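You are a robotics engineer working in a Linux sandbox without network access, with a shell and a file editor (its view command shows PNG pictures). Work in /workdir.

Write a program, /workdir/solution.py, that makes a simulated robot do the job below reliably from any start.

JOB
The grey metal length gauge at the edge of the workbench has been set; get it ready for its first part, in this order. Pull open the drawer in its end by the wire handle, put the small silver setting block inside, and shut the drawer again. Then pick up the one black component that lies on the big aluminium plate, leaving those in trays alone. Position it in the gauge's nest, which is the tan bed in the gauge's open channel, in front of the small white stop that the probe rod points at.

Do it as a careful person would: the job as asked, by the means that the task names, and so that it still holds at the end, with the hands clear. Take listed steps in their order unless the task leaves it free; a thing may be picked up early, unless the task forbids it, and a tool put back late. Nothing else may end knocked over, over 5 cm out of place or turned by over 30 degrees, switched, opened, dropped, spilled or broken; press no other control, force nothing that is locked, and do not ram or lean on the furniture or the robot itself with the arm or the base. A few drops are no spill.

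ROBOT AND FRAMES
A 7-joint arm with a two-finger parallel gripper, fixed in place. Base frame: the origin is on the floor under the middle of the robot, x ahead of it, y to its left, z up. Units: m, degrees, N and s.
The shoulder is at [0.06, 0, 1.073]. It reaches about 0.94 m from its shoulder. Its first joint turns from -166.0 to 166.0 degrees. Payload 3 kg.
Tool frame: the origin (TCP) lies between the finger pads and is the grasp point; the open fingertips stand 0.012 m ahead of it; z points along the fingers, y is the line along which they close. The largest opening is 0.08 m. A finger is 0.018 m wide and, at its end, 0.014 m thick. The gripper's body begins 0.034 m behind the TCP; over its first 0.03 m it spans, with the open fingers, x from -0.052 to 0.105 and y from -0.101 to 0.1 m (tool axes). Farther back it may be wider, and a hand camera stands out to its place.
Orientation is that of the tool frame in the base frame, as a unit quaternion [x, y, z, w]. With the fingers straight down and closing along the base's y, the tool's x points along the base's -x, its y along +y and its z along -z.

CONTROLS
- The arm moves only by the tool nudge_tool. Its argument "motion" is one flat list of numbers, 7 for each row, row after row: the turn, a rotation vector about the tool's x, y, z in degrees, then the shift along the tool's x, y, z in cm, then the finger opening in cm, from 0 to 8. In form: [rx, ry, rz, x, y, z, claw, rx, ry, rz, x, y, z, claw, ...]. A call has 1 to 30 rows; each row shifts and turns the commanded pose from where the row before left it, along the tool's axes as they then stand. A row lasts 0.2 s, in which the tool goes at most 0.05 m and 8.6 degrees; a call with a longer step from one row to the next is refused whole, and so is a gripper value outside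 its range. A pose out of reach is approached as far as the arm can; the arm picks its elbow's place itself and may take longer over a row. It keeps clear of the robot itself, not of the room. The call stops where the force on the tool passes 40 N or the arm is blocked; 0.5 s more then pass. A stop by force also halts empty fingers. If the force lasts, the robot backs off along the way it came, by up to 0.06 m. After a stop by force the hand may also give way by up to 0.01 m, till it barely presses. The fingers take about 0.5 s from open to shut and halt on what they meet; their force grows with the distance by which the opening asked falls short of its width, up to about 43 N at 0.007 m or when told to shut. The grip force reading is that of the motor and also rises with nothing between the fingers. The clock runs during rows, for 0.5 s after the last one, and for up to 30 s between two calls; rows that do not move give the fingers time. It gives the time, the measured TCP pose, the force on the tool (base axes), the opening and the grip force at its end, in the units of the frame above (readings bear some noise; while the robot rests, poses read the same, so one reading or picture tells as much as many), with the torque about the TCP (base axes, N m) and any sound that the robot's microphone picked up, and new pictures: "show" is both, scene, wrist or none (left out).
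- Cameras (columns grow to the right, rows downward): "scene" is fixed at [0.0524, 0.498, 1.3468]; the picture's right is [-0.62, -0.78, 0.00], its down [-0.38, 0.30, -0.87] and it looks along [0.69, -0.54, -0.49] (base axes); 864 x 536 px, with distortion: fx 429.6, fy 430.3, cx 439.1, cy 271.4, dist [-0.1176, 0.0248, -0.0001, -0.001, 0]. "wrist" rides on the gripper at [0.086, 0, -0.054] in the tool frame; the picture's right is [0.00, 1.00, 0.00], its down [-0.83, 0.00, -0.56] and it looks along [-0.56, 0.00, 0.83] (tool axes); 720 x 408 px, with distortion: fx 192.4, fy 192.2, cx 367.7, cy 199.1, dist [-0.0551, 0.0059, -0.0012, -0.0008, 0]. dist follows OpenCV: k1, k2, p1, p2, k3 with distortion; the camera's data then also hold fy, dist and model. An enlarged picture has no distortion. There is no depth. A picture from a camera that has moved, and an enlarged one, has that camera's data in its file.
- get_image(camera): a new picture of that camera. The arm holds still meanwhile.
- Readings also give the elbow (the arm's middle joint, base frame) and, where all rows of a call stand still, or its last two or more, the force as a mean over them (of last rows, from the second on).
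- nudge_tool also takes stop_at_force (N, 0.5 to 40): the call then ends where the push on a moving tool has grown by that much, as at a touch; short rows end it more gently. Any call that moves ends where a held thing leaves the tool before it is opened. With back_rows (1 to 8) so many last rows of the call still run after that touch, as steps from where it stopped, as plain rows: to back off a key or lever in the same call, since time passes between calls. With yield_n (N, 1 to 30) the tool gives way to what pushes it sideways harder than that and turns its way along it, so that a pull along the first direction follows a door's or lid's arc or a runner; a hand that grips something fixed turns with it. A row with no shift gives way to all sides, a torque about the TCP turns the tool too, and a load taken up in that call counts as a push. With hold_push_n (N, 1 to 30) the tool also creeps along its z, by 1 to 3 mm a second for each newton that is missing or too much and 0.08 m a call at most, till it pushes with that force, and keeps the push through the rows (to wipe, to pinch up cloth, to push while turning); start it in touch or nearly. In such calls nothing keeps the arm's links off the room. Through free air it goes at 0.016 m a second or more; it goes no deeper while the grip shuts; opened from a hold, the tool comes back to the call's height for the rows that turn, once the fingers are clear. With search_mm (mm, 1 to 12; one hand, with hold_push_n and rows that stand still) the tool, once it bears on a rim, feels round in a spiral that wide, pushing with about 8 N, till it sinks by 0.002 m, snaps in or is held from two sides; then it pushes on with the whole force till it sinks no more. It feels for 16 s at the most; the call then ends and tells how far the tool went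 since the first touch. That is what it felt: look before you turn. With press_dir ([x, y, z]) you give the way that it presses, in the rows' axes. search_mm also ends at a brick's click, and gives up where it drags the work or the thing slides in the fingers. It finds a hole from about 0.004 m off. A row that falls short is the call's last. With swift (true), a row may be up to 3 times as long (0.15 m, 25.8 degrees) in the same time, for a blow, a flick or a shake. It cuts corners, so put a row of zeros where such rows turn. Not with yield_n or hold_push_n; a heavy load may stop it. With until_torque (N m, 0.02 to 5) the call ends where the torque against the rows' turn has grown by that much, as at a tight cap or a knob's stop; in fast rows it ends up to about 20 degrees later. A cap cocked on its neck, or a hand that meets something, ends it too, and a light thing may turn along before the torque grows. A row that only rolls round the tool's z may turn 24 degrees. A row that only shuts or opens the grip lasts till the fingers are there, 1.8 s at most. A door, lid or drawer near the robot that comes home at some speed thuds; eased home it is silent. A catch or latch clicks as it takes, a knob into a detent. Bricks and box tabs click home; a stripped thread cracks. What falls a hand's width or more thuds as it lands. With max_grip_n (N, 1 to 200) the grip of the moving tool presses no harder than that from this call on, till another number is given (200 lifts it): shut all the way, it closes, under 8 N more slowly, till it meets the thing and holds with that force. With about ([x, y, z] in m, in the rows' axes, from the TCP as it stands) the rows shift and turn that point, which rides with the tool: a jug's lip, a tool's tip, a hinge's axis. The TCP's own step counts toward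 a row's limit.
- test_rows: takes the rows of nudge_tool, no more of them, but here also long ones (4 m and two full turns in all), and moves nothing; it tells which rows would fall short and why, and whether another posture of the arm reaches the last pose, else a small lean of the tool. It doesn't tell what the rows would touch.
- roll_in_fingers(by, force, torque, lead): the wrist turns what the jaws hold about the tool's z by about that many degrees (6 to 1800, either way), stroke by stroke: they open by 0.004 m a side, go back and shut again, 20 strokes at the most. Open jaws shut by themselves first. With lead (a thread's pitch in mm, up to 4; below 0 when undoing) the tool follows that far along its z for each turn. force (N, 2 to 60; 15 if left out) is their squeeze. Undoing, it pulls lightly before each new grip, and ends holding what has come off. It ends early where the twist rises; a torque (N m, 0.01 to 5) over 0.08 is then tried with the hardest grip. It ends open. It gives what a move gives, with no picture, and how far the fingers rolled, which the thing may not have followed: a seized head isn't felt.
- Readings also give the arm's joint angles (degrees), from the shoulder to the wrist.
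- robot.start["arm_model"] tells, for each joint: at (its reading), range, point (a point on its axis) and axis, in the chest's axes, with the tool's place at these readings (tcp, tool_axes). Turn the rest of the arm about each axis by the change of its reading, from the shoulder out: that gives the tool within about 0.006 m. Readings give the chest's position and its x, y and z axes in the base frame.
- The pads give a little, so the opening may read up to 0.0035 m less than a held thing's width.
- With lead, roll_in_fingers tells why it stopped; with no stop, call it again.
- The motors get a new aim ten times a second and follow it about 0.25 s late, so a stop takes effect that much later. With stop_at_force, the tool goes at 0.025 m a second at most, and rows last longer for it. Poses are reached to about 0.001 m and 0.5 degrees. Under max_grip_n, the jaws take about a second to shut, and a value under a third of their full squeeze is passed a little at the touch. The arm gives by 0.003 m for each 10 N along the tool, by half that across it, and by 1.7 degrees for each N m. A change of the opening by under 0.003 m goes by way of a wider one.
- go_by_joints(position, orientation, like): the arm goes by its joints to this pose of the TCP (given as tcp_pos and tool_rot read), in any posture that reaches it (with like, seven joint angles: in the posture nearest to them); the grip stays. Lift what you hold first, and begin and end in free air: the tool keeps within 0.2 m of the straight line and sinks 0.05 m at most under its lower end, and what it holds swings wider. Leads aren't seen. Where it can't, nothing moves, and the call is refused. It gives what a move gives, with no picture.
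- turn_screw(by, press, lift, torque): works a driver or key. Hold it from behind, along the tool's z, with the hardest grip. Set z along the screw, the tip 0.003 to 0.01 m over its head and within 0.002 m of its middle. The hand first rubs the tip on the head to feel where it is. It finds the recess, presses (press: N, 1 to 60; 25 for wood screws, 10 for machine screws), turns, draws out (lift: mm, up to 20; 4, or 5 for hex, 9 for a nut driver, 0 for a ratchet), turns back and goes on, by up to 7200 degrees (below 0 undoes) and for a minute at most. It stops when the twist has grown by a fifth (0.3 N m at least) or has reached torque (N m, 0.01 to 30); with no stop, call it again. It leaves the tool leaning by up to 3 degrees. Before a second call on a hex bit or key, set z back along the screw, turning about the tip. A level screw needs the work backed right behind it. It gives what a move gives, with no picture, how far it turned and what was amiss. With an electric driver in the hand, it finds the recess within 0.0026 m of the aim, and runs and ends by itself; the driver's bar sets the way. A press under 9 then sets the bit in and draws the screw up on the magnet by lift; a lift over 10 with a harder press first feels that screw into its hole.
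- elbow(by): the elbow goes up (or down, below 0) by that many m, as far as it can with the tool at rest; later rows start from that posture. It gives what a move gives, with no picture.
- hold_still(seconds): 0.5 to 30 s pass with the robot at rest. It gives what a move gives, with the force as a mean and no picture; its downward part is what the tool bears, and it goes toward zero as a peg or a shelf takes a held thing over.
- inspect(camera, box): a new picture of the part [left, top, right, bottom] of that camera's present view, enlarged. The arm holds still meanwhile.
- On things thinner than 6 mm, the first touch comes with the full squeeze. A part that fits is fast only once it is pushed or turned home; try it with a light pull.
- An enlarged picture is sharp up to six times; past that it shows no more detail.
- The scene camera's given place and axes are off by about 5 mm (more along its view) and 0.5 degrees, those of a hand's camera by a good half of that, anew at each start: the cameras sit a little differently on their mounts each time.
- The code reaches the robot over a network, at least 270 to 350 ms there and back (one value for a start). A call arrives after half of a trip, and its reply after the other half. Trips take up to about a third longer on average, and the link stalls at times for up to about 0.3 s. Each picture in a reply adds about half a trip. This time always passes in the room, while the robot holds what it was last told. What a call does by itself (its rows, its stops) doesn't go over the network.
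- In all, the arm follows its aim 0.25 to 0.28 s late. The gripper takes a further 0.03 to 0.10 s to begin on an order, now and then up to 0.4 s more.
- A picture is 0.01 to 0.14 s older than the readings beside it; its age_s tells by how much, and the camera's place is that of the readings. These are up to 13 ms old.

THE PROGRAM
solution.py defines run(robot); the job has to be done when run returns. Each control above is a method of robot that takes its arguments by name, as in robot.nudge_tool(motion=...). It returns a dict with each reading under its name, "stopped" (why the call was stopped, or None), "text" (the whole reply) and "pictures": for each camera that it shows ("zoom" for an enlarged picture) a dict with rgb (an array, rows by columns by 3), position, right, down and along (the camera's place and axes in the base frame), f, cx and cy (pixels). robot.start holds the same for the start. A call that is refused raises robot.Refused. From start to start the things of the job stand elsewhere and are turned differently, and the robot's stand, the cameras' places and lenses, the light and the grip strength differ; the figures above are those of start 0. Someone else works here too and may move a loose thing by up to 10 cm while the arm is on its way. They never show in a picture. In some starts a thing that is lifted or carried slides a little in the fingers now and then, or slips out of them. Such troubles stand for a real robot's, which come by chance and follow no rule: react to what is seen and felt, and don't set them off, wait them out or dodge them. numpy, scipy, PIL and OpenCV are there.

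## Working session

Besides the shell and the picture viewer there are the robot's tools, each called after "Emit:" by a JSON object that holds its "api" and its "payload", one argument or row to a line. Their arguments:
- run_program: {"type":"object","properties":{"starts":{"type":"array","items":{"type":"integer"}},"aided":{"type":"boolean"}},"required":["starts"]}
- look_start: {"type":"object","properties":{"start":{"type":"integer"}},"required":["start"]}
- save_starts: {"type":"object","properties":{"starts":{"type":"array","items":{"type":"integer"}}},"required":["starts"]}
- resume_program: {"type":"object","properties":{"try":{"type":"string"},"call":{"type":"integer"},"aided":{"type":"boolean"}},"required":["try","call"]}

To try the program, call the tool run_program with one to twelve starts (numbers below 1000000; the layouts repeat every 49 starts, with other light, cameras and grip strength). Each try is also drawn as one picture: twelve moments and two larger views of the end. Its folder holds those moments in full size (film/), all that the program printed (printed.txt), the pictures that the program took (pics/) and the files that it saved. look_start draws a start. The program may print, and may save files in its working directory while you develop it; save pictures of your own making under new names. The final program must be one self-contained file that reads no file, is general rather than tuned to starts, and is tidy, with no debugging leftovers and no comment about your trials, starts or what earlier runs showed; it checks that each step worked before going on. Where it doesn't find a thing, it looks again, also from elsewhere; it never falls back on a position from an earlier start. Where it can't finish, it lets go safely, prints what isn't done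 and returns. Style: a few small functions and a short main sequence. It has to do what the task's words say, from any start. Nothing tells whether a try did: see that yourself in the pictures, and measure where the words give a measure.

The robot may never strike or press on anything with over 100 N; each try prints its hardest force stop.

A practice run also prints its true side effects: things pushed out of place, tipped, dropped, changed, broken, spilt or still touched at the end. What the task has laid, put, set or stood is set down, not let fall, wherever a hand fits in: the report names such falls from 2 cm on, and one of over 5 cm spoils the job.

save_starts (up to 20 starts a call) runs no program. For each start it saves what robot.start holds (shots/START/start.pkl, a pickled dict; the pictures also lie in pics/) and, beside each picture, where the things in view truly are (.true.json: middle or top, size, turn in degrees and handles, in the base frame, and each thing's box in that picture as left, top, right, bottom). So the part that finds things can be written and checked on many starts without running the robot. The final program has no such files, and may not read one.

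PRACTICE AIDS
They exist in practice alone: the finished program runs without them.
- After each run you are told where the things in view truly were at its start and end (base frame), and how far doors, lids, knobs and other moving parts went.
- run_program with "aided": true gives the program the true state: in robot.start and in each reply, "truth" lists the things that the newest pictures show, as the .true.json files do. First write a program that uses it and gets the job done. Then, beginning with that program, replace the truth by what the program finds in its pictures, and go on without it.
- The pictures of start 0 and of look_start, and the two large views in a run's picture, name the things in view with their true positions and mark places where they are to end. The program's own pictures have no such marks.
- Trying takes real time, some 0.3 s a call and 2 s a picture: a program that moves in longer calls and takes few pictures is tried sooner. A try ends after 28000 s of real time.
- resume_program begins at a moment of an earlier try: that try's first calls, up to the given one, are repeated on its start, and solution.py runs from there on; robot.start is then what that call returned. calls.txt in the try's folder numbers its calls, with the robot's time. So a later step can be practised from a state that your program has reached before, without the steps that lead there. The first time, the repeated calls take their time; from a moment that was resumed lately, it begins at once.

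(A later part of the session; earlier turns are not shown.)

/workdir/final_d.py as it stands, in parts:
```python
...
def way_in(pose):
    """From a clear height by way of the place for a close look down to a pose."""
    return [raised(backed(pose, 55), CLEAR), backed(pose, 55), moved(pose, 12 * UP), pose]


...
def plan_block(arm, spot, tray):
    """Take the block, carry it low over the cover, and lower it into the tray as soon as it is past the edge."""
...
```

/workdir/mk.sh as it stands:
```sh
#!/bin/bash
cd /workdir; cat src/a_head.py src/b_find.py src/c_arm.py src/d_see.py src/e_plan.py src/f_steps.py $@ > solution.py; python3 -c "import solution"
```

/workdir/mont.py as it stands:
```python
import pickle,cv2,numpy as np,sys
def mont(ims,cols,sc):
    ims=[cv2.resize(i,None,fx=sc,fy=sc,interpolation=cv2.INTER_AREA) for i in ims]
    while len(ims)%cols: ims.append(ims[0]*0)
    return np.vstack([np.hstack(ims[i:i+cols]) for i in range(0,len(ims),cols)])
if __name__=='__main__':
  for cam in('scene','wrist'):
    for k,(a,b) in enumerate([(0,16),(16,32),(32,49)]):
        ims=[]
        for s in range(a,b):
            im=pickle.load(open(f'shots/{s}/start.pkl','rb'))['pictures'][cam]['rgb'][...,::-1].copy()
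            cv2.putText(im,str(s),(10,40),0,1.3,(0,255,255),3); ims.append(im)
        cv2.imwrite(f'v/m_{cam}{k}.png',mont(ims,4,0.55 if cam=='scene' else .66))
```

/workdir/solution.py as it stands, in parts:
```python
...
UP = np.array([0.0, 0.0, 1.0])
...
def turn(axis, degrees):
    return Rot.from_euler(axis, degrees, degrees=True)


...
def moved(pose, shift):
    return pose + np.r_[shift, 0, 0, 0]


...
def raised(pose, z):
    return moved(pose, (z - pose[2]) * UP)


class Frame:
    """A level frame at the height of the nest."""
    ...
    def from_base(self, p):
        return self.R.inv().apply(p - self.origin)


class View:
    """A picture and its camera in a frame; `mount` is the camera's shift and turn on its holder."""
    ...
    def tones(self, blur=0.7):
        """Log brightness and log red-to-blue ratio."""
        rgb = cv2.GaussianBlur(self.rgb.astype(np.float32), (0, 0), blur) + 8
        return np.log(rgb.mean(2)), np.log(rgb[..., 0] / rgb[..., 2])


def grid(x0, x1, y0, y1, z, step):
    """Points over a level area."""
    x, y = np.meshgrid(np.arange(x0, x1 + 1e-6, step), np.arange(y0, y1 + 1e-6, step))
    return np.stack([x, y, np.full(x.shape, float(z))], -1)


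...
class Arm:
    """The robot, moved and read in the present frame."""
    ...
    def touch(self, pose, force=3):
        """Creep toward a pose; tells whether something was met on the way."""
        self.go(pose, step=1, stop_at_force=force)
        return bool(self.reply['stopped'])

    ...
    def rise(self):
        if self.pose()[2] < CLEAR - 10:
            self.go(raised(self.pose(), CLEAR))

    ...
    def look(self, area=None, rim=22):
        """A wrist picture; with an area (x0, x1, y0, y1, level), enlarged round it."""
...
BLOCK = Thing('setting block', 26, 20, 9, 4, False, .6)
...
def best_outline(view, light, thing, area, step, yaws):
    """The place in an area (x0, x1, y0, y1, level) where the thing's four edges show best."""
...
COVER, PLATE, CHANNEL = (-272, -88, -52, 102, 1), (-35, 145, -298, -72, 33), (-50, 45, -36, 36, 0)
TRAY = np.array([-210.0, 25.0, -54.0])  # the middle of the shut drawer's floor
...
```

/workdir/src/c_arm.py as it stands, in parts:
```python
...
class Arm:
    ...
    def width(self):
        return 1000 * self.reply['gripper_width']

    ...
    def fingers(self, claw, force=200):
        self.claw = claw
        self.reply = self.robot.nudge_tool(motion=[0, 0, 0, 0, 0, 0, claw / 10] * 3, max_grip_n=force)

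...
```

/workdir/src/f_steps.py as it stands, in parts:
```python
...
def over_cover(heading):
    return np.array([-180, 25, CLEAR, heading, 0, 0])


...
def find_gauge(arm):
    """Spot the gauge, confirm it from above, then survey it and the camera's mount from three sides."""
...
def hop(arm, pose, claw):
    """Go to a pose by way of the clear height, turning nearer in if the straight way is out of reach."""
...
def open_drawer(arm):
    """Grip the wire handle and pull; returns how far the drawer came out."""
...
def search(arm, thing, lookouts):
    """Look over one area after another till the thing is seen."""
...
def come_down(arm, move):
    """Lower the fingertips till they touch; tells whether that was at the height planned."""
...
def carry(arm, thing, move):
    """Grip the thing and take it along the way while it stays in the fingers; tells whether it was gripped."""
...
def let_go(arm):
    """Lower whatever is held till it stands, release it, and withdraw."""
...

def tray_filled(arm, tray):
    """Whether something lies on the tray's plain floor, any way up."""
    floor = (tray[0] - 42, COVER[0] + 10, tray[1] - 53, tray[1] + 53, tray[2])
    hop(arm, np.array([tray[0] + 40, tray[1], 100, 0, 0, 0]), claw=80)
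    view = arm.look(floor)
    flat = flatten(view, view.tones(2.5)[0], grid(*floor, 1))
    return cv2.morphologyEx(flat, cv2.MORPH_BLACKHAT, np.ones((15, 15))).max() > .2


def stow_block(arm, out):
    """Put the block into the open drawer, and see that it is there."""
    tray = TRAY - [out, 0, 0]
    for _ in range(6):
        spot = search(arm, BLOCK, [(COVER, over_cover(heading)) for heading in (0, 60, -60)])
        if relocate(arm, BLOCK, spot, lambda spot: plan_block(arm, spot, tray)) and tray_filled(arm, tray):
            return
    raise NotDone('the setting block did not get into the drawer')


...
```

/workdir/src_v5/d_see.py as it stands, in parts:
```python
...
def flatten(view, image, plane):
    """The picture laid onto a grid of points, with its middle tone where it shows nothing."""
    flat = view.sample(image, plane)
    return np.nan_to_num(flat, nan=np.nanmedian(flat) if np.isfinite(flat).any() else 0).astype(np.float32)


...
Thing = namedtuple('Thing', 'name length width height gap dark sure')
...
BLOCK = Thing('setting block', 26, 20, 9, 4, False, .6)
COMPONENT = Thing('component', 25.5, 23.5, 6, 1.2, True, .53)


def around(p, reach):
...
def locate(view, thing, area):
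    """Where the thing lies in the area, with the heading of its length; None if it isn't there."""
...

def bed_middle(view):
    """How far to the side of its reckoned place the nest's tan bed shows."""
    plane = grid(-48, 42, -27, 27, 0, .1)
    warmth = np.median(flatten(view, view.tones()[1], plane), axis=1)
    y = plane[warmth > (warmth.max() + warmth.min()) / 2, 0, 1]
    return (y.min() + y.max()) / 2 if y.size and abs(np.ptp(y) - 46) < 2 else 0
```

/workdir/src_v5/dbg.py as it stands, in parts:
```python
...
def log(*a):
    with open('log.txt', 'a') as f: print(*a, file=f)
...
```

View /workdir/v/a.png

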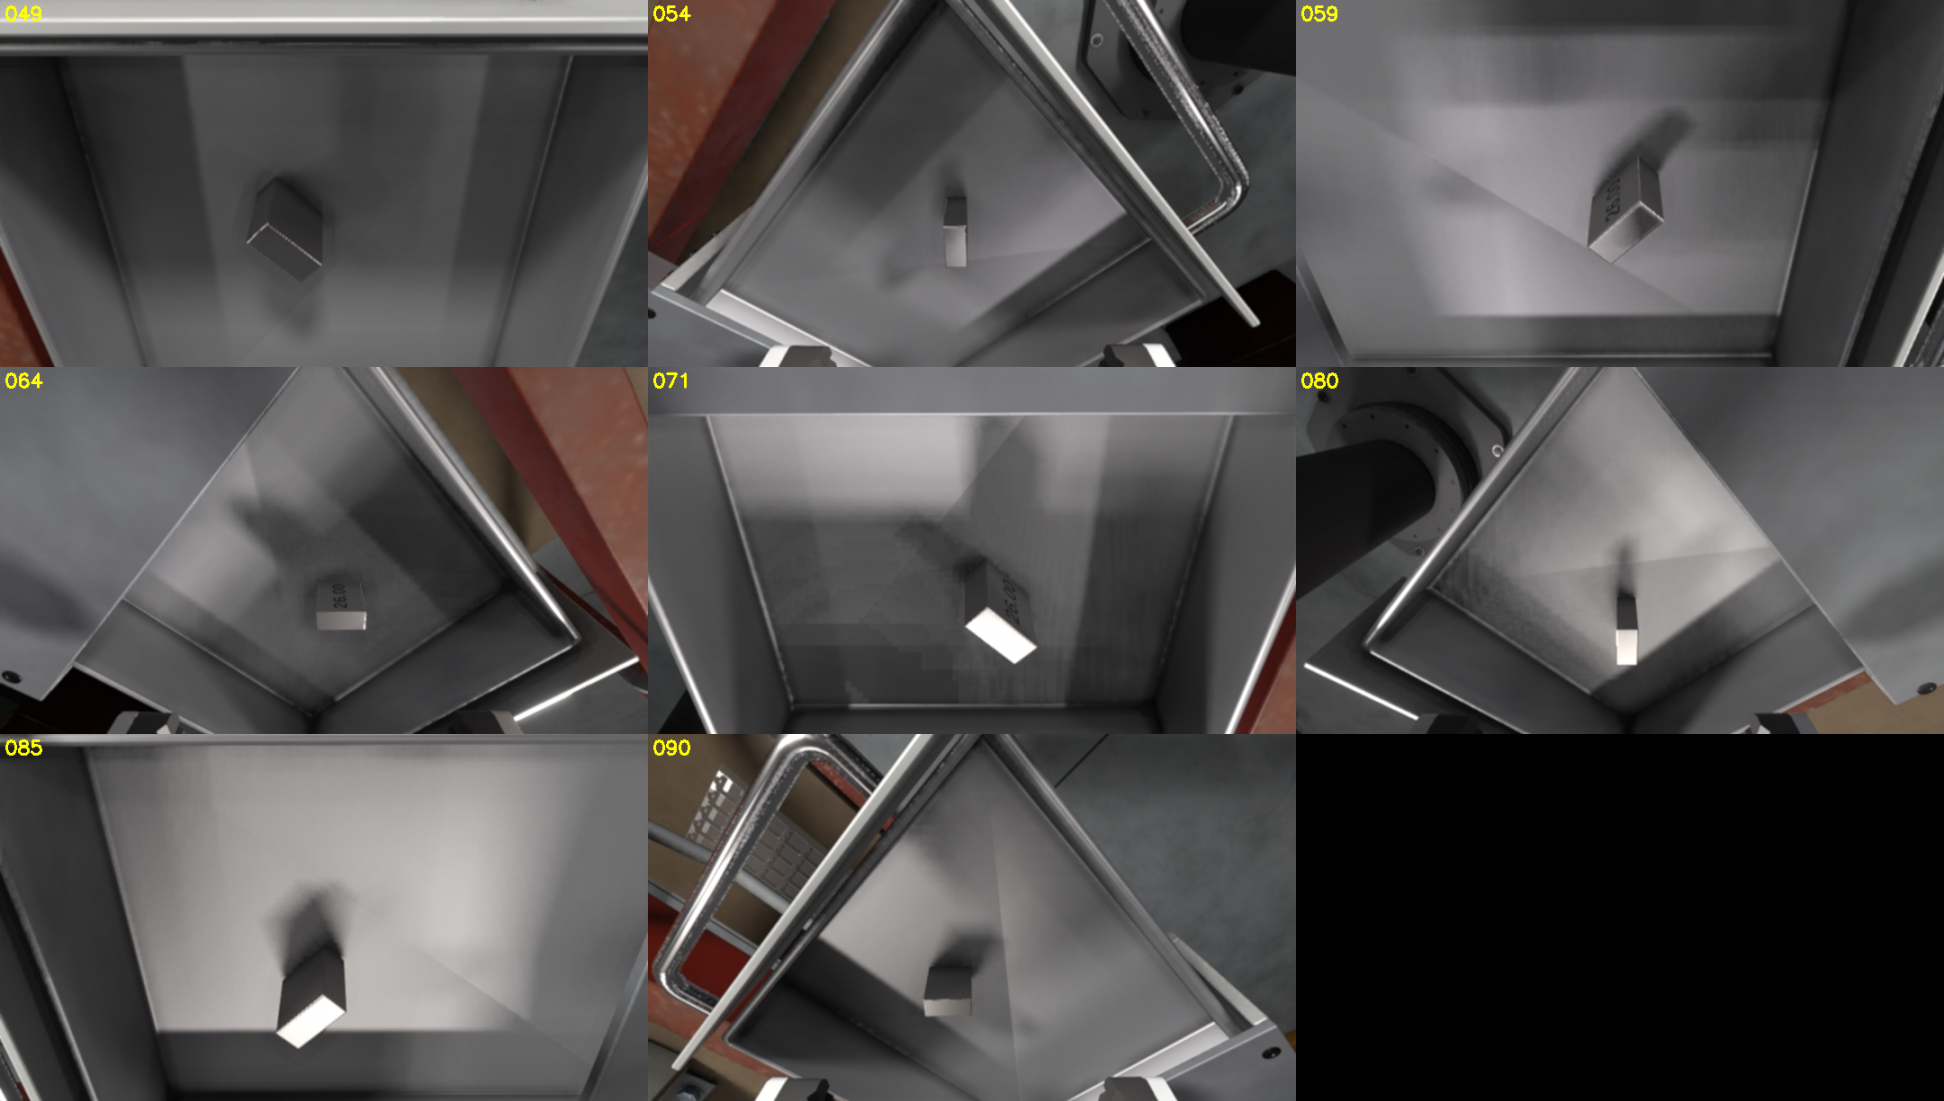

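```bash
cd /workdir && cat > t_st.py <<'EOF'
import pickle,glob,sys,cv2,numpy as np,time
from solution import *
ST=[BLOCK, BLOCK._replace(length=20,width=9,height=26), BLOCK._replace(width=9,height=20)]
def load(f):
    d=pickle.load(open(f,'rb')); pic=dict(d['pic']); pic['rgb']=cv2.imdecode(d['png'],1)
    return View(pic,Frame(*d['frame']),d['mount']),d
if __name__=='__main__':
  tray=TRAY-[129,0,0]; floor=(tray[0]-42,COVER[0]+10,tray[1]-53,tray[1]+53,tray[2])
  for f in sorted(glob.glob('runs/066_start7019/p0*.pkl')):
    v,d=load(f); light=v.tones()[0]; t=time.time()
    print(f[-6:],[ (s.foot[:2].round(),int(s.yaw),round(float(s.score),2)) for s in (best_outline(v,light,th,floor,1,np.arange(0,180,6)) for th in ST)],round(time.time()-t,1))
  print(Frame(315,-746,-45).from_base(np.array([85,-494,792])))
EOF
python3 t_st.py; cat src/x_dropb.py; cat t_tray.py
```

```text
01.pkl [(array([-379.,   -1.]), 0, 0.33), (array([-354.,    1.]), 42, 0.33), (array([-381.,   58.]), 12, 0.33)] 0.5
02.pkl [(array([-327.,   19.]), 48, 0.34), (array([-340.,   14.]), 48, 0.57), (array([-336.,   19.]), 48, 0.43)] 0.5
03.pkl [(array([-381.,   52.]), 0, 0.39), (array([-340.,   15.]), 54, 0.43), (array([-377.,   47.]), 12, 0.39)] 0.5
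04.pkl [(array([-348.,   21.]), 42, 0.44), (array([-342.,   16.]), 42, 0.67), (array([-344.,   21.]), 48, 0.51)] 0.5
05.pkl [(array([-360.,   19.]), 42, 0.61), (array([-343.,   17.]), 42, 1.0), (array([-349.,   16.]), 42, 0.75)] 0.5
06.pkl [(array([-351.,    2.]), 48, 0.54), (array([-344.,   16.]), 48, 0.79), (array([-349.,   11.]), 48, 0.71)] 0.5
07.pkl [(array([-341.,   -4.]), 48, 0.59), (array([-344.,   14.]), 48, 0.98), (array([-346.,    7.]), 48, 0.69)] 0.5
08.pkl [(array([-364.,    3.]), 30, 0.42), (array([-344.,   13.]), 54, 0.61), (array([-339.,   11.]), 54, 0.51)] 0.5
[-340.82546853   15.55634919  -40.        ]

import random
def _run(robot):
    arm = Arm(robot)
    find_gauge(arm)
    out = open_drawer(arm)
    rnd = random.Random(int(abs(robot.start['pictures']['scene']['position'][0]) * 1e6))
    X = rnd.uniform(-292, -272)
    global plan_block
    pb = plan_block
    def once(arm, spot, tray):
        m = pb(arm, spot, tray); w = m.way[:2] + [np.r_[X, m.way[1][1:]]]
        return m._replace(way=w)
    spot = search(arm, BLOCK, [(COVER, over_cover(0))])
    m = once(arm, spot, np.array([-340, 25, -54])); come_down(arm, m); carry(arm, BLOCK, m)
    log('DROP', X, 'w', arm.width()); print('DROP', X); arm.fingers(34); arm.rise()
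    tray = np.array([-210 - out, 25, -54])
    try:
        print(search(arm, BLOCK, [(around(tray, 52), [tray[0] + 40, 25, 100, 0, 0, 0]), (COVER, over_cover(0))]))
    except NotDone as e: print(e)
from dev import *
def clutter(view, area):
    flat = flatten(view, view.tones(2.5)[0], grid(*area, 1))
    return cv2.morphologyEx(flat, cv2.MORPH_BLACKHAT, np.ones((15, 15))).max(), cv2.morphologyEx(flat, cv2.MORPH_TOPHAT, np.ones((31, 31))).max()
for run in sorted(glob.glob('runs/02[1235]_start*')):
    for f in sorted(glob.glob(run+'/p0[5-9].pkl')):
        d=rec(run,int(f[-6:-4])); v=View(d['pic'],Frame(*d['frame']),d['mount'])
        if v.eye[0]<-360:
            print(run[5:],f[-7:-4],np.round(clutter(v,(-382,-262,-28,78,-54)),2),round(v.rgb.mean()))
```

```bash
cd /workdir && cat > t_st2.py <<'EOF'
from t_st import *
from multiprocessing import Pool
def one(f):
    d=pickle.load(open(f,'rb'))
    if 'tray_filled' not in d['stack']: return
    v,d=load(f); light=v.tones()[0]
    tray=TRAY-[129,0,0]; floor=(tray[0]-42,COVER[0]+10,tray[1]-53,tray[1]+53,tray[2])
    return f[5:],[ (s.foot[:2].round().tolist(),round(float(s.score),2)) for s in (best_outline(v,light,th,floor,1,np.arange(0,180,6)) for th in ST)]
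if __name__=='__main__':
    fs=sorted(glob.glob('runs/0[2-6]*/p0[5-9].pkl'))
    with Pool(4) as p:
        r=[x for x in p.map(one,fs) if x]
    print(len(r))
    for x in sorted(r,key=lambda x:x[1][0][1])[:25]: print(x)
    print(np.percentile([x[1][0][1] for x in r],[10,50,90]))
EOF
python3 t_st2.py
```

```text
67
('028_start1034/p07.pkl', [([-381.0, -26.0], 0.26), ([-381.0, -28.0], 0.25), ([-381.0, -28.0], 0.3)])
('027_start1065/p07.pkl', [([-381.0, -28.0], 0.28), ([-381.0, -28.0], 0.26), ([-381.0, -28.0], 0.29)])
('033_start2013/p07.pkl', [([-380.0, -28.0], 0.28), ([-381.0, -28.0], 0.3), ([-381.0, -28.0], 0.32)])
('027_start1061/p07.pkl', [([-381.0, -28.0], 0.29), ([-381.0, -28.0], 0.3), ([-381.0, -28.0], 0.28)])
('026_start1042/p07.pkl', [([-381.0, -28.0], 0.32), ([-381.0, -28.0], 0.31), ([-381.0, -4.0], 0.33)])
('027_start1058/p09.pkl', [([-381.0, -28.0], 0.32), ([-368.0, -28.0], 0.28), ([-381.0, -28.0], 0.35)])
('028_start1044/p07.pkl', [([-380.0, 1.0], 0.34), ([-348.0, 24.0], 0.41), ([-344.0, 25.0], 0.36)])
('060_start6055/p07.pkl', [([-339.0, 25.0], 0.68), ([-350.0, 25.0], 0.49), ([-341.0, 30.0], 0.54)])
('026_start1056/p07.pkl', [([-339.0, 25.0], 0.69), ([-348.0, 26.0], 0.49), ([-347.0, 24.0], 0.54)])
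('035_start3005/p07.pkl', [([-341.0, 23.0], 0.69), ([-352.0, 23.0], 0.53), ([-343.0, 29.0], 0.54)])
('027_start1068/p07.pkl', [([-340.0, 23.0], 0.7), ([-351.0, 23.0], 0.52), ([-342.0, 28.0], 0.57)])
('060_start10509/p09.pkl', [([-340.0, 25.0], 0.7), ([-351.0, 25.0], 0.5), ([-342.0, 30.0], 0.52)])
('028_start1045/p07.pkl', [([-339.0, 26.0], 0.71), ([-351.0, 25.0], 0.52), ([-342.0, 31.0], 0.55)])
('060_start10269/p07.pkl', [([-337.0, 26.0], 0.71), ([-343.0, 31.0], 0.51), ([-339.0, 31.0], 0.55)])
('026_start1049/p07.pkl', [([-344.0, 24.0], 0.72), ([-355.0, 24.0], 0.51), ([-346.0, 30.0], 0.56)])
('026_start1057/p07.pkl', [([-338.0, 25.0], 0.72), ([-350.0, 25.0], 0.52), ([-340.0, 30.0], 0.54)])
('027_start1060/p09.pkl', [([-339.0, 26.0], 0.72), ([-350.0, 26.0], 0.49), ([-342.0, 31.0], 0.55)])
('033_start2025/p07.pkl', [([-341.0, 24.0], 0.72), ([-353.0, 23.0], 0.51), ([-343.0, 29.0], 0.54)])
('033_start2037/p07.pkl', [([-339.0, 23.0], 0.72), ([-351.0, 23.0], 0.51), ([-341.0, 29.0], 0.54)])
('026_start1047/p07.pkl', [([-339.0, 22.0], 0.73), ([-351.0, 22.0], 0.51), ([-342.0, 27.0], 0.58)])
('026_start1050/p07.pkl', [([-341.0, 23.0], 0.73), ([-352.0, 23.0], 0.52), ([-343.0, 28.0], 0.55)])
('027_start1066/p07.pkl', [([-341.0, 25.0], 0.73), ([-353.0, 25.0], 0.56), ([-344.0, 31.0], 0.57)])
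('032_start1077/p07.pkl', [([-338.0, 24.0], 0.73), ([-349.0, 24.0], 0.5), ([-340.0, 30.0], 0.57)])
('035_start2025/p07.pkl', [([-342.0, 25.0], 0.73), ([-353.0, 25.0], 0.52), ([-344.0, 31.0], 0.53)])
('027_start1071/p07.pkl', [([-338.0, 26.0], 0.74), ([-349.0, 26.0], 0.51), ([-340.0, 31.0], 0.58)])
[0.544 0.75  0.78 ]
```

```bash
cd /workdir && cp -r src src_v6 && python3 - <<'EOF'
import re
d=open('src/d_see.py').read()
d=d.replace('''COMPONENT = Thing('component', 25.5, 23.5, 6, 1.2, True, .53)
''','''COMPONENT = Thing('component', 25.5, 23.5, 6, 1.2, True, .53)
ON_EDGE = BLOCK._replace(length=20, width=9, height=26), BLOCK._replace(width=9, height=20)
''')
d=d.replace('''def bed_middle(view):''','''def lettering(view, foot, yaw):
    """How clearly the label shows on the side of a block on edge that faces this way."""
    face = foot + grid(-17, -6, -7, 7, 4.5, .25) @ turn('ZY', [yaw, 90]).as_matrix().T
    flat = flatten(view, view.tones()[0], face)
    facing = (view.eye - foot) @ turn('z', yaw).apply([1, 0, 0]) > 30
    return facing * cv2.morphologyEx(flat, cv2.MORPH_BLACKHAT, np.ones((9, 9))).mean()


def bed_middle(view):''')
open('src/d_see.py','w').write(d)
f=open('src/f_steps.py').read()
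a=f.index('def tray_filled'); b=f.index('def stow_block')
f=f[:a]+'''def topple(arm, tray, floor):
    """Lay a block that stands on edge in the tray flat, by a push on the side that bears its label."""
    views, bearing = [], arm.bearing(tray)
    for swing in (-90, 0, 90, 180):
        hop(arm, np.r_[tray[:2], 30, bearing + swing, 0, 0], claw=80)
        views.append(arm.look(floor))
    spot, block = max(((best_outline(view, view.tones()[0], block, floor, 1, np.arange(0, 180, 6)), block)
                       for view in views for block in ON_EDGE), key=lambda fit: fit[0].score)
    yaw = max(spot.yaw + 90, spot.yaw - 90, key=lambda yaw: max(lettering(view, spot.foot, yaw) for view in views))
    heading = bearing + (yaw - bearing + 90) % 180 - 90
    top, outward = np.r_[spot.foot + (block.height + 8) * UP, heading, 0, 0], turn('z', yaw).apply([1, 0, 0])
    hop(arm, raised(moved(top, 20 * outward), 20), claw=0)
    if not arm.touch(moved(top, 20 * outward)):
        arm.touch(moved(top, -2 * outward))
    arm.rise()


def tray_filled(arm, tray):
    """Whether the block is in the tray; it is laid flat if it doesn't lie so."""
    floor = (tray[0] - 42, COVER[0] + 10, tray[1] - 53, tray[1] + 53, tray[2])
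    for _ in range(4):
        hop(arm, np.array([tray[0] + 40, tray[1], 100, 0, 0, 0]), claw=80)
        view = arm.look(floor)
        if locate(view, BLOCK, floor):
            return True
        flat = flatten(view, view.tones(2.5)[0], grid(*floor, 1))
        if cv2.morphologyEx(flat, cv2.MORPH_BLACKHAT, np.ones((15, 15))).max() < .2:
            return False
        topple(arm, tray, floor)
    print('Not done: the setting block is in the drawer, but was not seen to lie label up.')
    return True


'''+f[b:]
open('src/f_steps.py','w').write(f)
EOF
cat > src/x_rep.py <<'EOF'

def resumed(robot):
    robot.start['pictures']['wrist'] = robot._r.get_image(camera='wrist')['pictures']['wrist']

def _run(robot):
    resumed(robot)
    arm = Arm(robot); arm.frame = Frame(315, -746, -45); arm.claw = 0
    let_go(arm)
    print(tray_filled(arm, TRAY - [129, 0, 0]))
EOF
cat >> src/dbg.py <<'EOF'
if 'lettering' in globals():
    _le = lettering
    def lettering(view, foot, yaw):
        r = _le(view, foot, yaw); log(f'  LETTER {yaw} {r:.3f}'); return r
EOF
./mk.sh src/dbg.py src/x_rep.py; cat > t_le.py <<'EOF'
from t_st import *
import solution
for f in sorted(glob.glob('runs/066_start7019/p0*.pkl')):
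    v,d=load(f)
    print(f[-6:],[[round(float(solution._le(v,np.array(p),y)),3) for y in (135,-45)] for p in ([-343,16,-54.],[-344,14,-54.],[-340,14,-54.],[-342,18,-54.])])
EOF
python3 t_le.py
```

```text
01.pkl [[0.01, 0.0], [0.007, 0.0], [0.005, 0.0], [0.009, 0.0]]
02.pkl [[0.0, 0.0], [0.0, 0.0], [0.0, 0.0], [0.0, 0.0]]
03.pkl [[0.0, 0.057], [0.0, 0.03], [0.0, 0.028], [0.0, 0.053]]
04.pkl [[0.0, 0.031], [0.0, 0.035], [0.0, 0.022], [0.0, 0.035]]
05.pkl [[0.0, 0.032], [0.0, 0.027], [0.0, 0.015], [0.0, 0.036]]
06.pkl [[0.0, 0.0], [0.0, 0.0], [0.0, 0.0], [0.0, 0.0]]
07.pkl [[0.004, 0.0], [0.004, 0.0], [0.004, 0.0], [0.005, 0.0]]
08.pkl [[0.006, 0.0], [0.005, 0.0], [0.003, 0.0], [0.006, 0.0]]
```

Emit:
{"api": "resume_program", "payload": {
  "try": "062_start7019",
  "call": 30
}}

```text
start 7019: the program ran to its end; ended at 71 s after 7 calls; force stops 0; side effects: setting block was let fall 5 cm into its place; picture: runs/067_start7019/film.png
truly, at the start (base frame, m): gauge drawer middle [0.193, -0.59, 0.79], slid to 0.0 (shut 0.0, open 0.15); setting block middle [0.258, -0.565, 0.837], turned -32.0 degrees; finished component middle [0.323, -0.877, 0.868], turned 89.0 degrees; gauge nest top [0.315, -0.746, 0.832], turned -45.0 degrees; nip button middle [-0.212, -0.519, 0.837], slid to -0.0 (shut 0.0, open 0.004); bench power switch middle [-0.249, -0.482, 0.84], turned to 90.0 degrees (shut 0.0, open 90.0); gauge button middle [-0.177, -0.554, 0.837], slid to -0.0 (shut 0.0, open 0.004); reset button middle [-0.142, -0.589, 0.837], slid to -0.0 (shut 0.0, open 0.004); parts scale middle [-0.389, -0.389, 0.789], turned -45.0 degrees; ink pad middle [-0.308, -0.598, 0.788], turned -45.0 degrees; parts scale tare button middle [-0.411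, -0.489, 0.799], slid to -0.0 (shut 0.0, open 0.002); raw component middle [-0.189, -0.702, 0.787], turned -42.0 degrees; finished component middle [0.081, -0.7, 0.824], turned -46.0 degrees
truly, at the end (base frame, m): gauge drawer middle [0.102, -0.5, 0.79], slid to 0.1283 (shut 0.0, open 0.15); setting block middle [0.109, -0.491, 0.783], turned -86.0 degrees; gauge drawer tray top [0.093, -0.49, 0.778], turned -45.0 degrees; finished component middle [0.323, -0.877, 0.868], turned 89.0 degrees; gauge nest top [0.315, -0.746, 0.832], turned -45.0 degrees; finished component middle [0.134, -0.693, 0.824], turned -45.0 degrees; finished component middle [0.134, -0.693, 0.807], turned -45.0 degrees; finished component middle [0.081, -0.7, 0.824], turned -46.0 degrees; finished component middle [0.104, -0.724, 0.824], turned -44.0 degrees; finished component middle [0.157, -0.716, 0.807], turned -44.0 degrees; steel rod middle [0.273, -0.676, 0.836], turned -45.0 degrees; finished component middle [0.05, -0.731, 0.824], turned -44.0 degrees; finished component middle [0.127, -0.747, 0.824], turned -46.0 degrees; finished component middle [0.073, -0.754, 0.824], turned -47.0 degrees; finished component middle [0.15, -0.771, 0.824], turned -45.0 degrees; finished component middle [0.02, -0.761, 0.841], turned -46.0 degrees
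truly, parts that move: gauge drawer slides from 0 (shut) to 150 (open) mm: 0 at the start, 0 to 128.3 on the way, 128.3 at the end; nip button slides from 0 (shut) to 4 (open) mm: -0 at the start, -0 to -0 on the way, -0 at the end; bench power switch turns from 0 (shut) to 90 (open) degrees: 90 at the start, 90 to 90 on the way, 90 at the end; gauge button slides from 0 (shut) to 4 (open) mm: -0 at the start, -0 to -0 on the way, -0 at the end; reset button slides from 0 (shut) to 4 (open) mm: -0 at the start, -0 to -0 on the way, -0 at the end; parts scale tare button slides from 0 (shut) to 2 (open) mm: -0 at the start, -0 to -0 on the way, -0 at the end
True
```

```bash
cd /workdir && sed -n 28,40p runs/066_start7019/calls.txt; cat runs/067_start7019/log.txt | cut -c1-150
```

```text
28 57.8 s nudge_tool
29 59.7 s nudge_tool
30 63.2 s nudge_tool
31 63.6 s get_image
32 64.9 s nudge_tool
33 66.2 s nudge_tool
34 68.0 s nudge_tool
35 69.7 s nudge_tool
36 71.4 s nudge_tool
37 71.8 s inspect
38 73.7 s nudge_tool
39 75.9 s nudge_tool
40 77.6 s nudge_tool
  [1] nudge t65 [-340.2   24.5   -1. ] [0.1 0.4 0.2] F [ 0.6  0.9 -0.4] w0.0/16 [-105   17   17  139  -11   25  -34]  
     miss [-0.6  0.3 -0.4]
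  [2] nudge t66 [-340.1   25.2   42.4] [0.2 0.5 0.1] F [ 0.6 -0.3 -0.6] w0.0/16 [-106   10   19  140   -6   30  -37]  
     miss [-0.  1.  0.]
  [3] nudge t68 [-339.6   25.1  164.4] [0.1 0.5 0.1] F [0.6 0.6 0.1] w0.0/16 [-104   -5   18  136    2   48  -43]  
     miss [ 0.5 -0.1 -0.6]
  [4] nudge t69 [-299.    25.1  164.9] [ 0.2 -0.  -0.3] F [0.  0.4 0. ] w80.1/0 [-102    1   19  130    0   50  -38]  
     miss [-0.   0.1 -0.1]
  [5] nudge t70 [-298.8   26.   100.2] [ 0.1 -0.3  0. ] F [-1.2 -0.4  0. ] w80.1/0 [-101    7   18  132   -4   41  -36]  
     miss [0.2 1.  0.2]
  [6] pic 1 tray_filled
  coarse 0.84 [-327.   33.  -54.]
  locate setting block [-381. -262.  -28.   78.  -54.] (array([-327.2,   33. ,  -54. ]), 139, 0.77)
```

Emit:
{"api": "resume_program", "payload": {
  "try": "066_start7019",
  "call": 34
}}

```text
start 7019: the program ran to its end; ended at 134 s after 30 calls; force stops 0; side effects: setting block was let fall 4 cm into its place; picture: runs/068_start7019/film.png
truly, at the start (base frame, m): gauge drawer middle [0.193, -0.59, 0.79], slid to 0.0 (shut 0.0, open 0.15); setting block middle [0.258, -0.565, 0.837], turned -32.0 degrees; finished component middle [0.323, -0.877, 0.868], turned 89.0 degrees; gauge nest top [0.315, -0.746, 0.832], turned -45.0 degrees; nip button middle [-0.212, -0.519, 0.837], slid to -0.0 (shut 0.0, open 0.004); bench power switch middle [-0.249, -0.482, 0.84], turned to 90.0 degrees (shut 0.0, open 90.0); gauge button middle [-0.177, -0.554, 0.837], slid to -0.0 (shut 0.0, open 0.004); reset button middle [-0.142, -0.589, 0.837], slid to -0.0 (shut 0.0, open 0.004); parts scale middle [-0.389, -0.389, 0.789], turned -45.0 degrees; ink pad middle [-0.308, -0.598, 0.788], turned -45.0 degrees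; parts scale tare button middle [-0.411, -0.489, 0.799], slid to -0.0 (shut 0.0, open 0.002); raw component middle [-0.189, -0.702, 0.787], turned -42.0 degrees; finished component middle [0.081, -0.7, 0.824], turned -46.0 degrees
truly, at the end (base frame, m): gauge drawer middle [0.102, -0.5, 0.79], slid to 0.1283 (shut 0.0, open 0.15); setting block middle [0.084, -0.473, 0.783], turned -87.0 degrees; gauge drawer tray top [0.093, -0.49, 0.778], turned -45.0 degrees; finished component middle [0.323, -0.877, 0.868], turned 89.0 degrees; gauge nest top [0.315, -0.746, 0.832], turned -45.0 degrees; finished component middle [0.134, -0.693, 0.824], turned -45.0 degrees; finished component middle [0.134, -0.693, 0.807], turned -45.0 degrees; finished component middle [0.081, -0.7, 0.824], turned -46.0 degrees; finished component middle [0.104, -0.724, 0.824], turned -44.0 degrees; finished component middle [0.157, -0.716, 0.807], turned -44.0 degrees; steel rod middle [0.273, -0.676, 0.836], turned -45.0 degrees; finished component middle [0.05, -0.731, 0.824], turned -44.0 degrees; finished component middle [0.127, -0.747, 0.824], turned -46.0 degrees; finished component middle [0.073, -0.754, 0.824], turned -47.0 degrees; finished component middle [0.15, -0.771, 0.824], turned -45.0 degrees; finished component middle [0.02, -0.761, 0.841], turned -46.0 degrees
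truly, parts that move: gauge drawer slides from 0 (shut) to 150 (open) mm: 0 at the start, 0 to 128.3 on the way, 128.3 at the end; nip button slides from 0 (shut) to 4 (open) mm: -0 at the start, -0 to -0 on the way, -0 at the end; bench power switch turns from 0 (shut) to 90 (open) degrees: 90 at the start, 90 to 90 on the way, 90 at the end; gauge button slides from 0 (shut) to 4 (open) mm: -0 at the start, -0 to -0 on the way, -0 at the end; reset button slides from 0 (shut) to 4 (open) mm: -0 at the start, -0 to -0 on the way, -0 at the end; parts scale tare button slides from 0 (shut) to 2 (open) mm: -0 at the start, -0 to -0 on the way, -0 at the end
True
```

```bash
cd /workdir && grep -v miss runs/068_start7019/log.txt | cut -c1-150; cat > v_p.py <<'EOF'
import sys,glob,cv2,os,pickle,numpy as np
from mont import mont
ims=[]
for d in sys.argv[2:]:
    for f in sorted(glob.glob('runs/'+d+'/p[0-9]*.pkl')):
        r=pickle.load(open(f,'rb'))
        if r['stack'][-2] not in sys.argv[1].split(','): continue
        im=cv2.resize(cv2.imdecode(r['png'],1)[...,::-1],(480,272)); cv2.putText(im,d.split('start')[1]+' '+os.path.basename(f)[:3],(5,22),0,.7,(0,255,255),2); ims.append(im)
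cv2.imwrite('v/a.png',mont(ims,4,1))
EOF
python3 v_p.py tray_filled,topple 068_start7019
```

```text
  [1] nudge t70 [-299.4   25.5  165.1] [ 0.2  0.1 -0.2] F [ 0.5  1.  -0.4] w79.9/0 [-102    0   19  130    0   50  -38]  
  [2] nudge t71 [-298.5   26.2  100.5] [ 0.1 -0.3  0.1] F [-0.3 -0.4 -0.4] w79.9/0 [-101    7   18  132   -4   41  -36]  
  [3] pic 1 tray_filled
  coarse 0.29 [-339.    1.  -54.]
  locate setting block [-381. -262.  -28.   78.  -54.] None
  TRAY 0.57
  [4] nudge t74 [-298.    25.8  164.5] [ 0.1 -0.1  0.1] F [ 0.3  0.  -0.9] w79.9/0 [-100    1   17  129    0   50  -38]  
  [5] nudge t78 [-339.6   25.3  165.9] [-131.4    0.     0.1] F [0.3 0.1 0.2] w79.9/0 [-109   -5   23  136    3   49   88]  
  [6] nudge t80 [-338.7   26.3   29.8] [-131.2    0.     0.1] F [0.9 0.5 0.6] w79.9/0 [-109   13   22  140  -10   29   97]  
  [7] pic 2 topple
  [8] nudge t82 [-338.7   26.   165.9] [-131.1   -0.1   -0.2] F [-1.  -0.3 -0.6] w79.9/0 [-108   -5   22  135    2   49   88]  
  [9] nudge t85 [-339.5   24.5  165.6] [-41.    0.2   0.2] F [ 0.4  1.  -0.2] w79.9/0 [-100   -5   14  136    2   49   -1]  
  [10] nudge t87 [-340.    25.2   30.6] [-41.2  -0.2  -0.1] F [ 0.3 -1.2  0.1] w79.9/0 [-106   12   19  140   -8   29    6]  
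  [11] pic 3 topple
  [12] nudge t89 [-340.5   25.1  165.9] [-41.2  -0.2   0. ] F [-1.  -0.3  0.4] w79.9/0 [-105   -5   19  136    2   49   -2]  
  [13] nudge t92 [-338.8   25.5  164.9] [49.1 -0.2  0.1] F [ 0.   1.6 -0.7] w79.9/0 [-97  -4  11 136   1  49 -91]  
  [14] nudge t94 [-338.8   26.3   30.6] [49.   0.1 -0.3] F [-0.2 -0.7 -0.2] w79.9/0 [-102   12   16  140   -6   29  -86]  
  [15] pic 4 topple
  [16] nudge t96 [-338.4   25.7  165. ] [49.   0.2 -0.4] F [ 0.6  0.7 -0.6] w79.9/0 [-101   -5   15  136    2   48  -91]  
  [17] nudge t100 [-338.5   24.5  164.9] [138.8   0.1   0.1] F [0.2 0.6 0.5] w79.9/0 [ -94   -4    7  135    1   49 -180]  
  [18] nudge t101 [-338.7   24.3   29.6] [138.6   0.1   0.1] F [-0.1 -0.1  1.2] w79.9/0 [-100   12   13  139   -6   29 -176]  
  [19] pic 5 topple
  coarse 0.80 [-344.   16.  -54.]
  coarse 0.70 [-348.   11.  -54.]
  coarse 0.49 [-344.   12.  -54.]
  coarse 0.46 [-368.    9.  -54.]
  coarse 0.63 [-340.   15.  -54.]
  coarse 0.45 [-336.   19.  -54.]
  coarse 0.68 [-342.   16.  -54.]
  coarse 0.52 [-344.   21.  -54.]
  LETTER 138 0.000
  LETTER 138 0.005
  LETTER 138 0.000
  LETTER 138 0.000
  LETTER -42 0.000
  LETTER -42 0.000
  LETTER -42 0.000
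  LETTER -42 0.014
  [20] nudge t105 [-338.4   23.3  166.4] [138.6   0.    0.2] F [-0.2  0.4 -0.2] w79.9/0 [ -98   -4   12  135    1   49 -181]  
  [21] nudge t111 [-328.5    2.1  165.2] [-42.1   0.2  -0. ] F [-0.3 -0.4 -0.4] w0.4/0 [-95  -1   8 131   0  50   0]  
  [22] nudge t113 [-329.5    3.4   21.3] [-41.9  -0.2   0.1] F [-0.6  0.8 -0.4] w0.4/0 [-92  16   5 135  -2  29   1]  
  [23] nudge t120 [-328.7    2.9   -9.5] [-41.9  -0.1  -0.1] F [ 1.   0.1 -0.6] w0.4/0 [-94  20   6 135  -5  26   3]  
  [24] nudge t123 [-330.1    2.8  -20.4] [-41.8  -0.2   0. ] F [-0.8  0.3  0.2] w0.4/0 [-93  22   6 134  -5  24   3]  
  [25] nudge t128 [-345.6   17.   -20.6] [-41.8   0.4   0.1] F [-0.1  0.4  0.2] w0.4/0 [-93  19   5 139  -5  21   3]  
  [26] nudge t130 [-346.7   18.3  164.3] [-41.8   0.4   0.1] F [ 0.8 -0.6 -0.4] w0.4/0 [-92  -5   4 136   0  48  -1]  
  [27] nudge t132 [-298.3   24.7  165. ] [ 0.1 -0.1 -0. ] F [-0.3 -0.5  0.5] w79.8/0 [-88   1   4 129   0  50 -38]  
  [28] nudge t134 [-298.2   25.8  100.8] [-0.  -0.1 -0. ] F [-0.5  0.2 -0.5] w79.8/0 [-87   7   4 132  -1  41 -38]  
  [29] pic 6 tray_filled
  coarse 0.65 [-358.   27.  -54.]
  locate setting block [-381. -262.  -28.   78.  -54.] (array([-358.2,   27. ,  -54. ]), 138, 0.62)
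```

View /workdir/v/a.png

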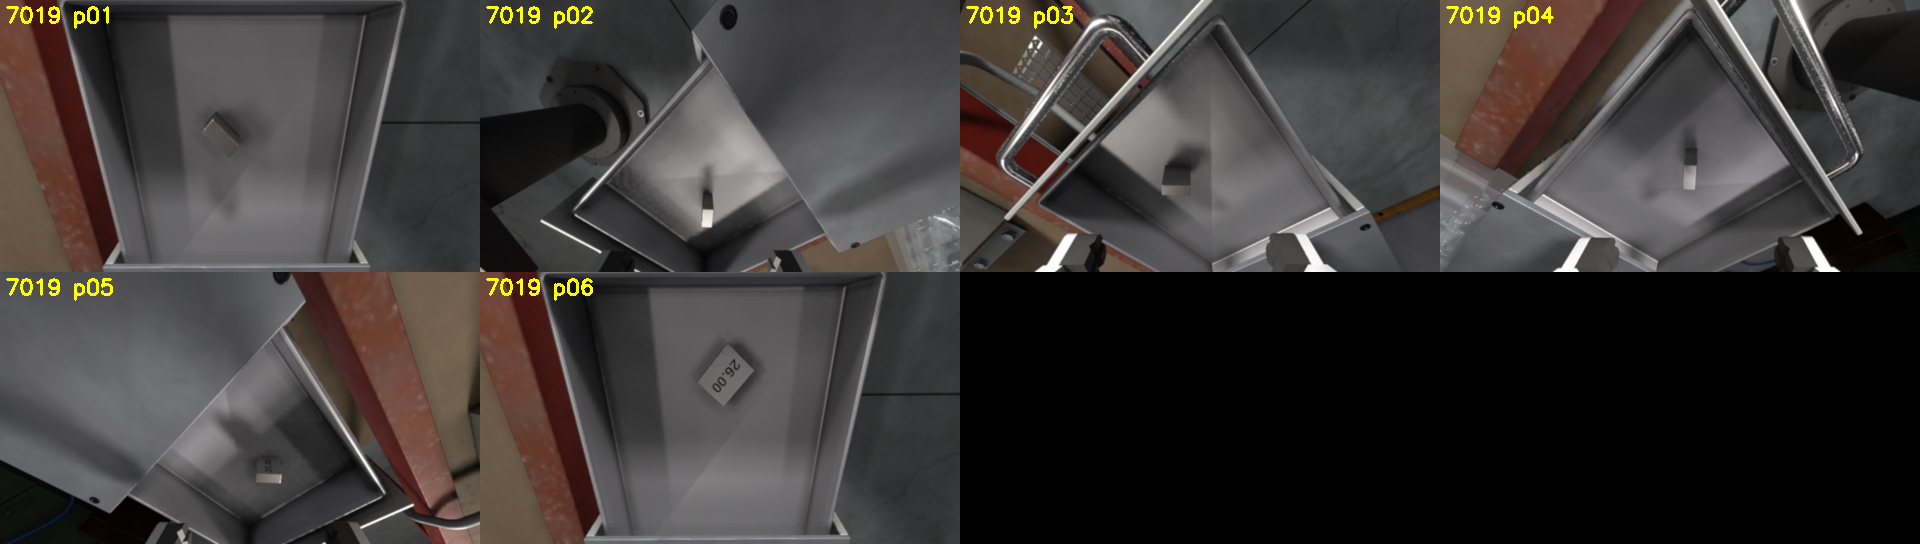

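```bash
cd /workdir && python3 - <<'EOF'
f=open('src/f_steps.py').read()
f=f.replace("        views.append(arm.look(floor))\n","        views.append(arm.look(floor, rim=0))\n")
f=f.replace("if locate(view, BLOCK, floor):","if locate(view, BLOCK._replace(sure=.55), floor):")
open('src/f_steps.py','w').write(f)
EOF
cat > src/x_dropc.py <<'EOF'

import random
def _run(robot):
    arm = Arm(robot)
    find_gauge(arm)
    out = open_drawer(arm)
    rnd = random.Random(int(abs(robot.start['pictures']['scene']['position'][0]) * 1e6))
    tray = TRAY - [out, 0, 0]
    spot = search(arm, BLOCK, [(COVER, over_cover(0))])
    m = plan_block(arm, spot, tray)
    hop(arm, way_in(m.pose)[1], m.claw)
    spot = search(arm, BLOCK, [(COVER, over_cover(0))])
    m = plan_block(arm, spot, tray)
    come_down(arm, m)
    end = np.r_[tray[0] + rnd.uniform(0, 15), tray[1] + rnd.uniform(-10, 10), 25, rnd.uniform(-40, 40), rnd.uniform(-1, 1) * 0 + rnd.uniform(35, 55), 0]
    carry(arm, BLOCK, m._replace(way=m.way[:2] + [raised(m.way[1], 70), raised(end, 70), end]))
    log('DROP', end, 'w', arm.width()); arm.fingers(34); arm.rise()
    print(tray_filled(arm, tray))
EOF
./mk.sh src/dbg.py src/x_dropc.py
```

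```text
(no output)
```

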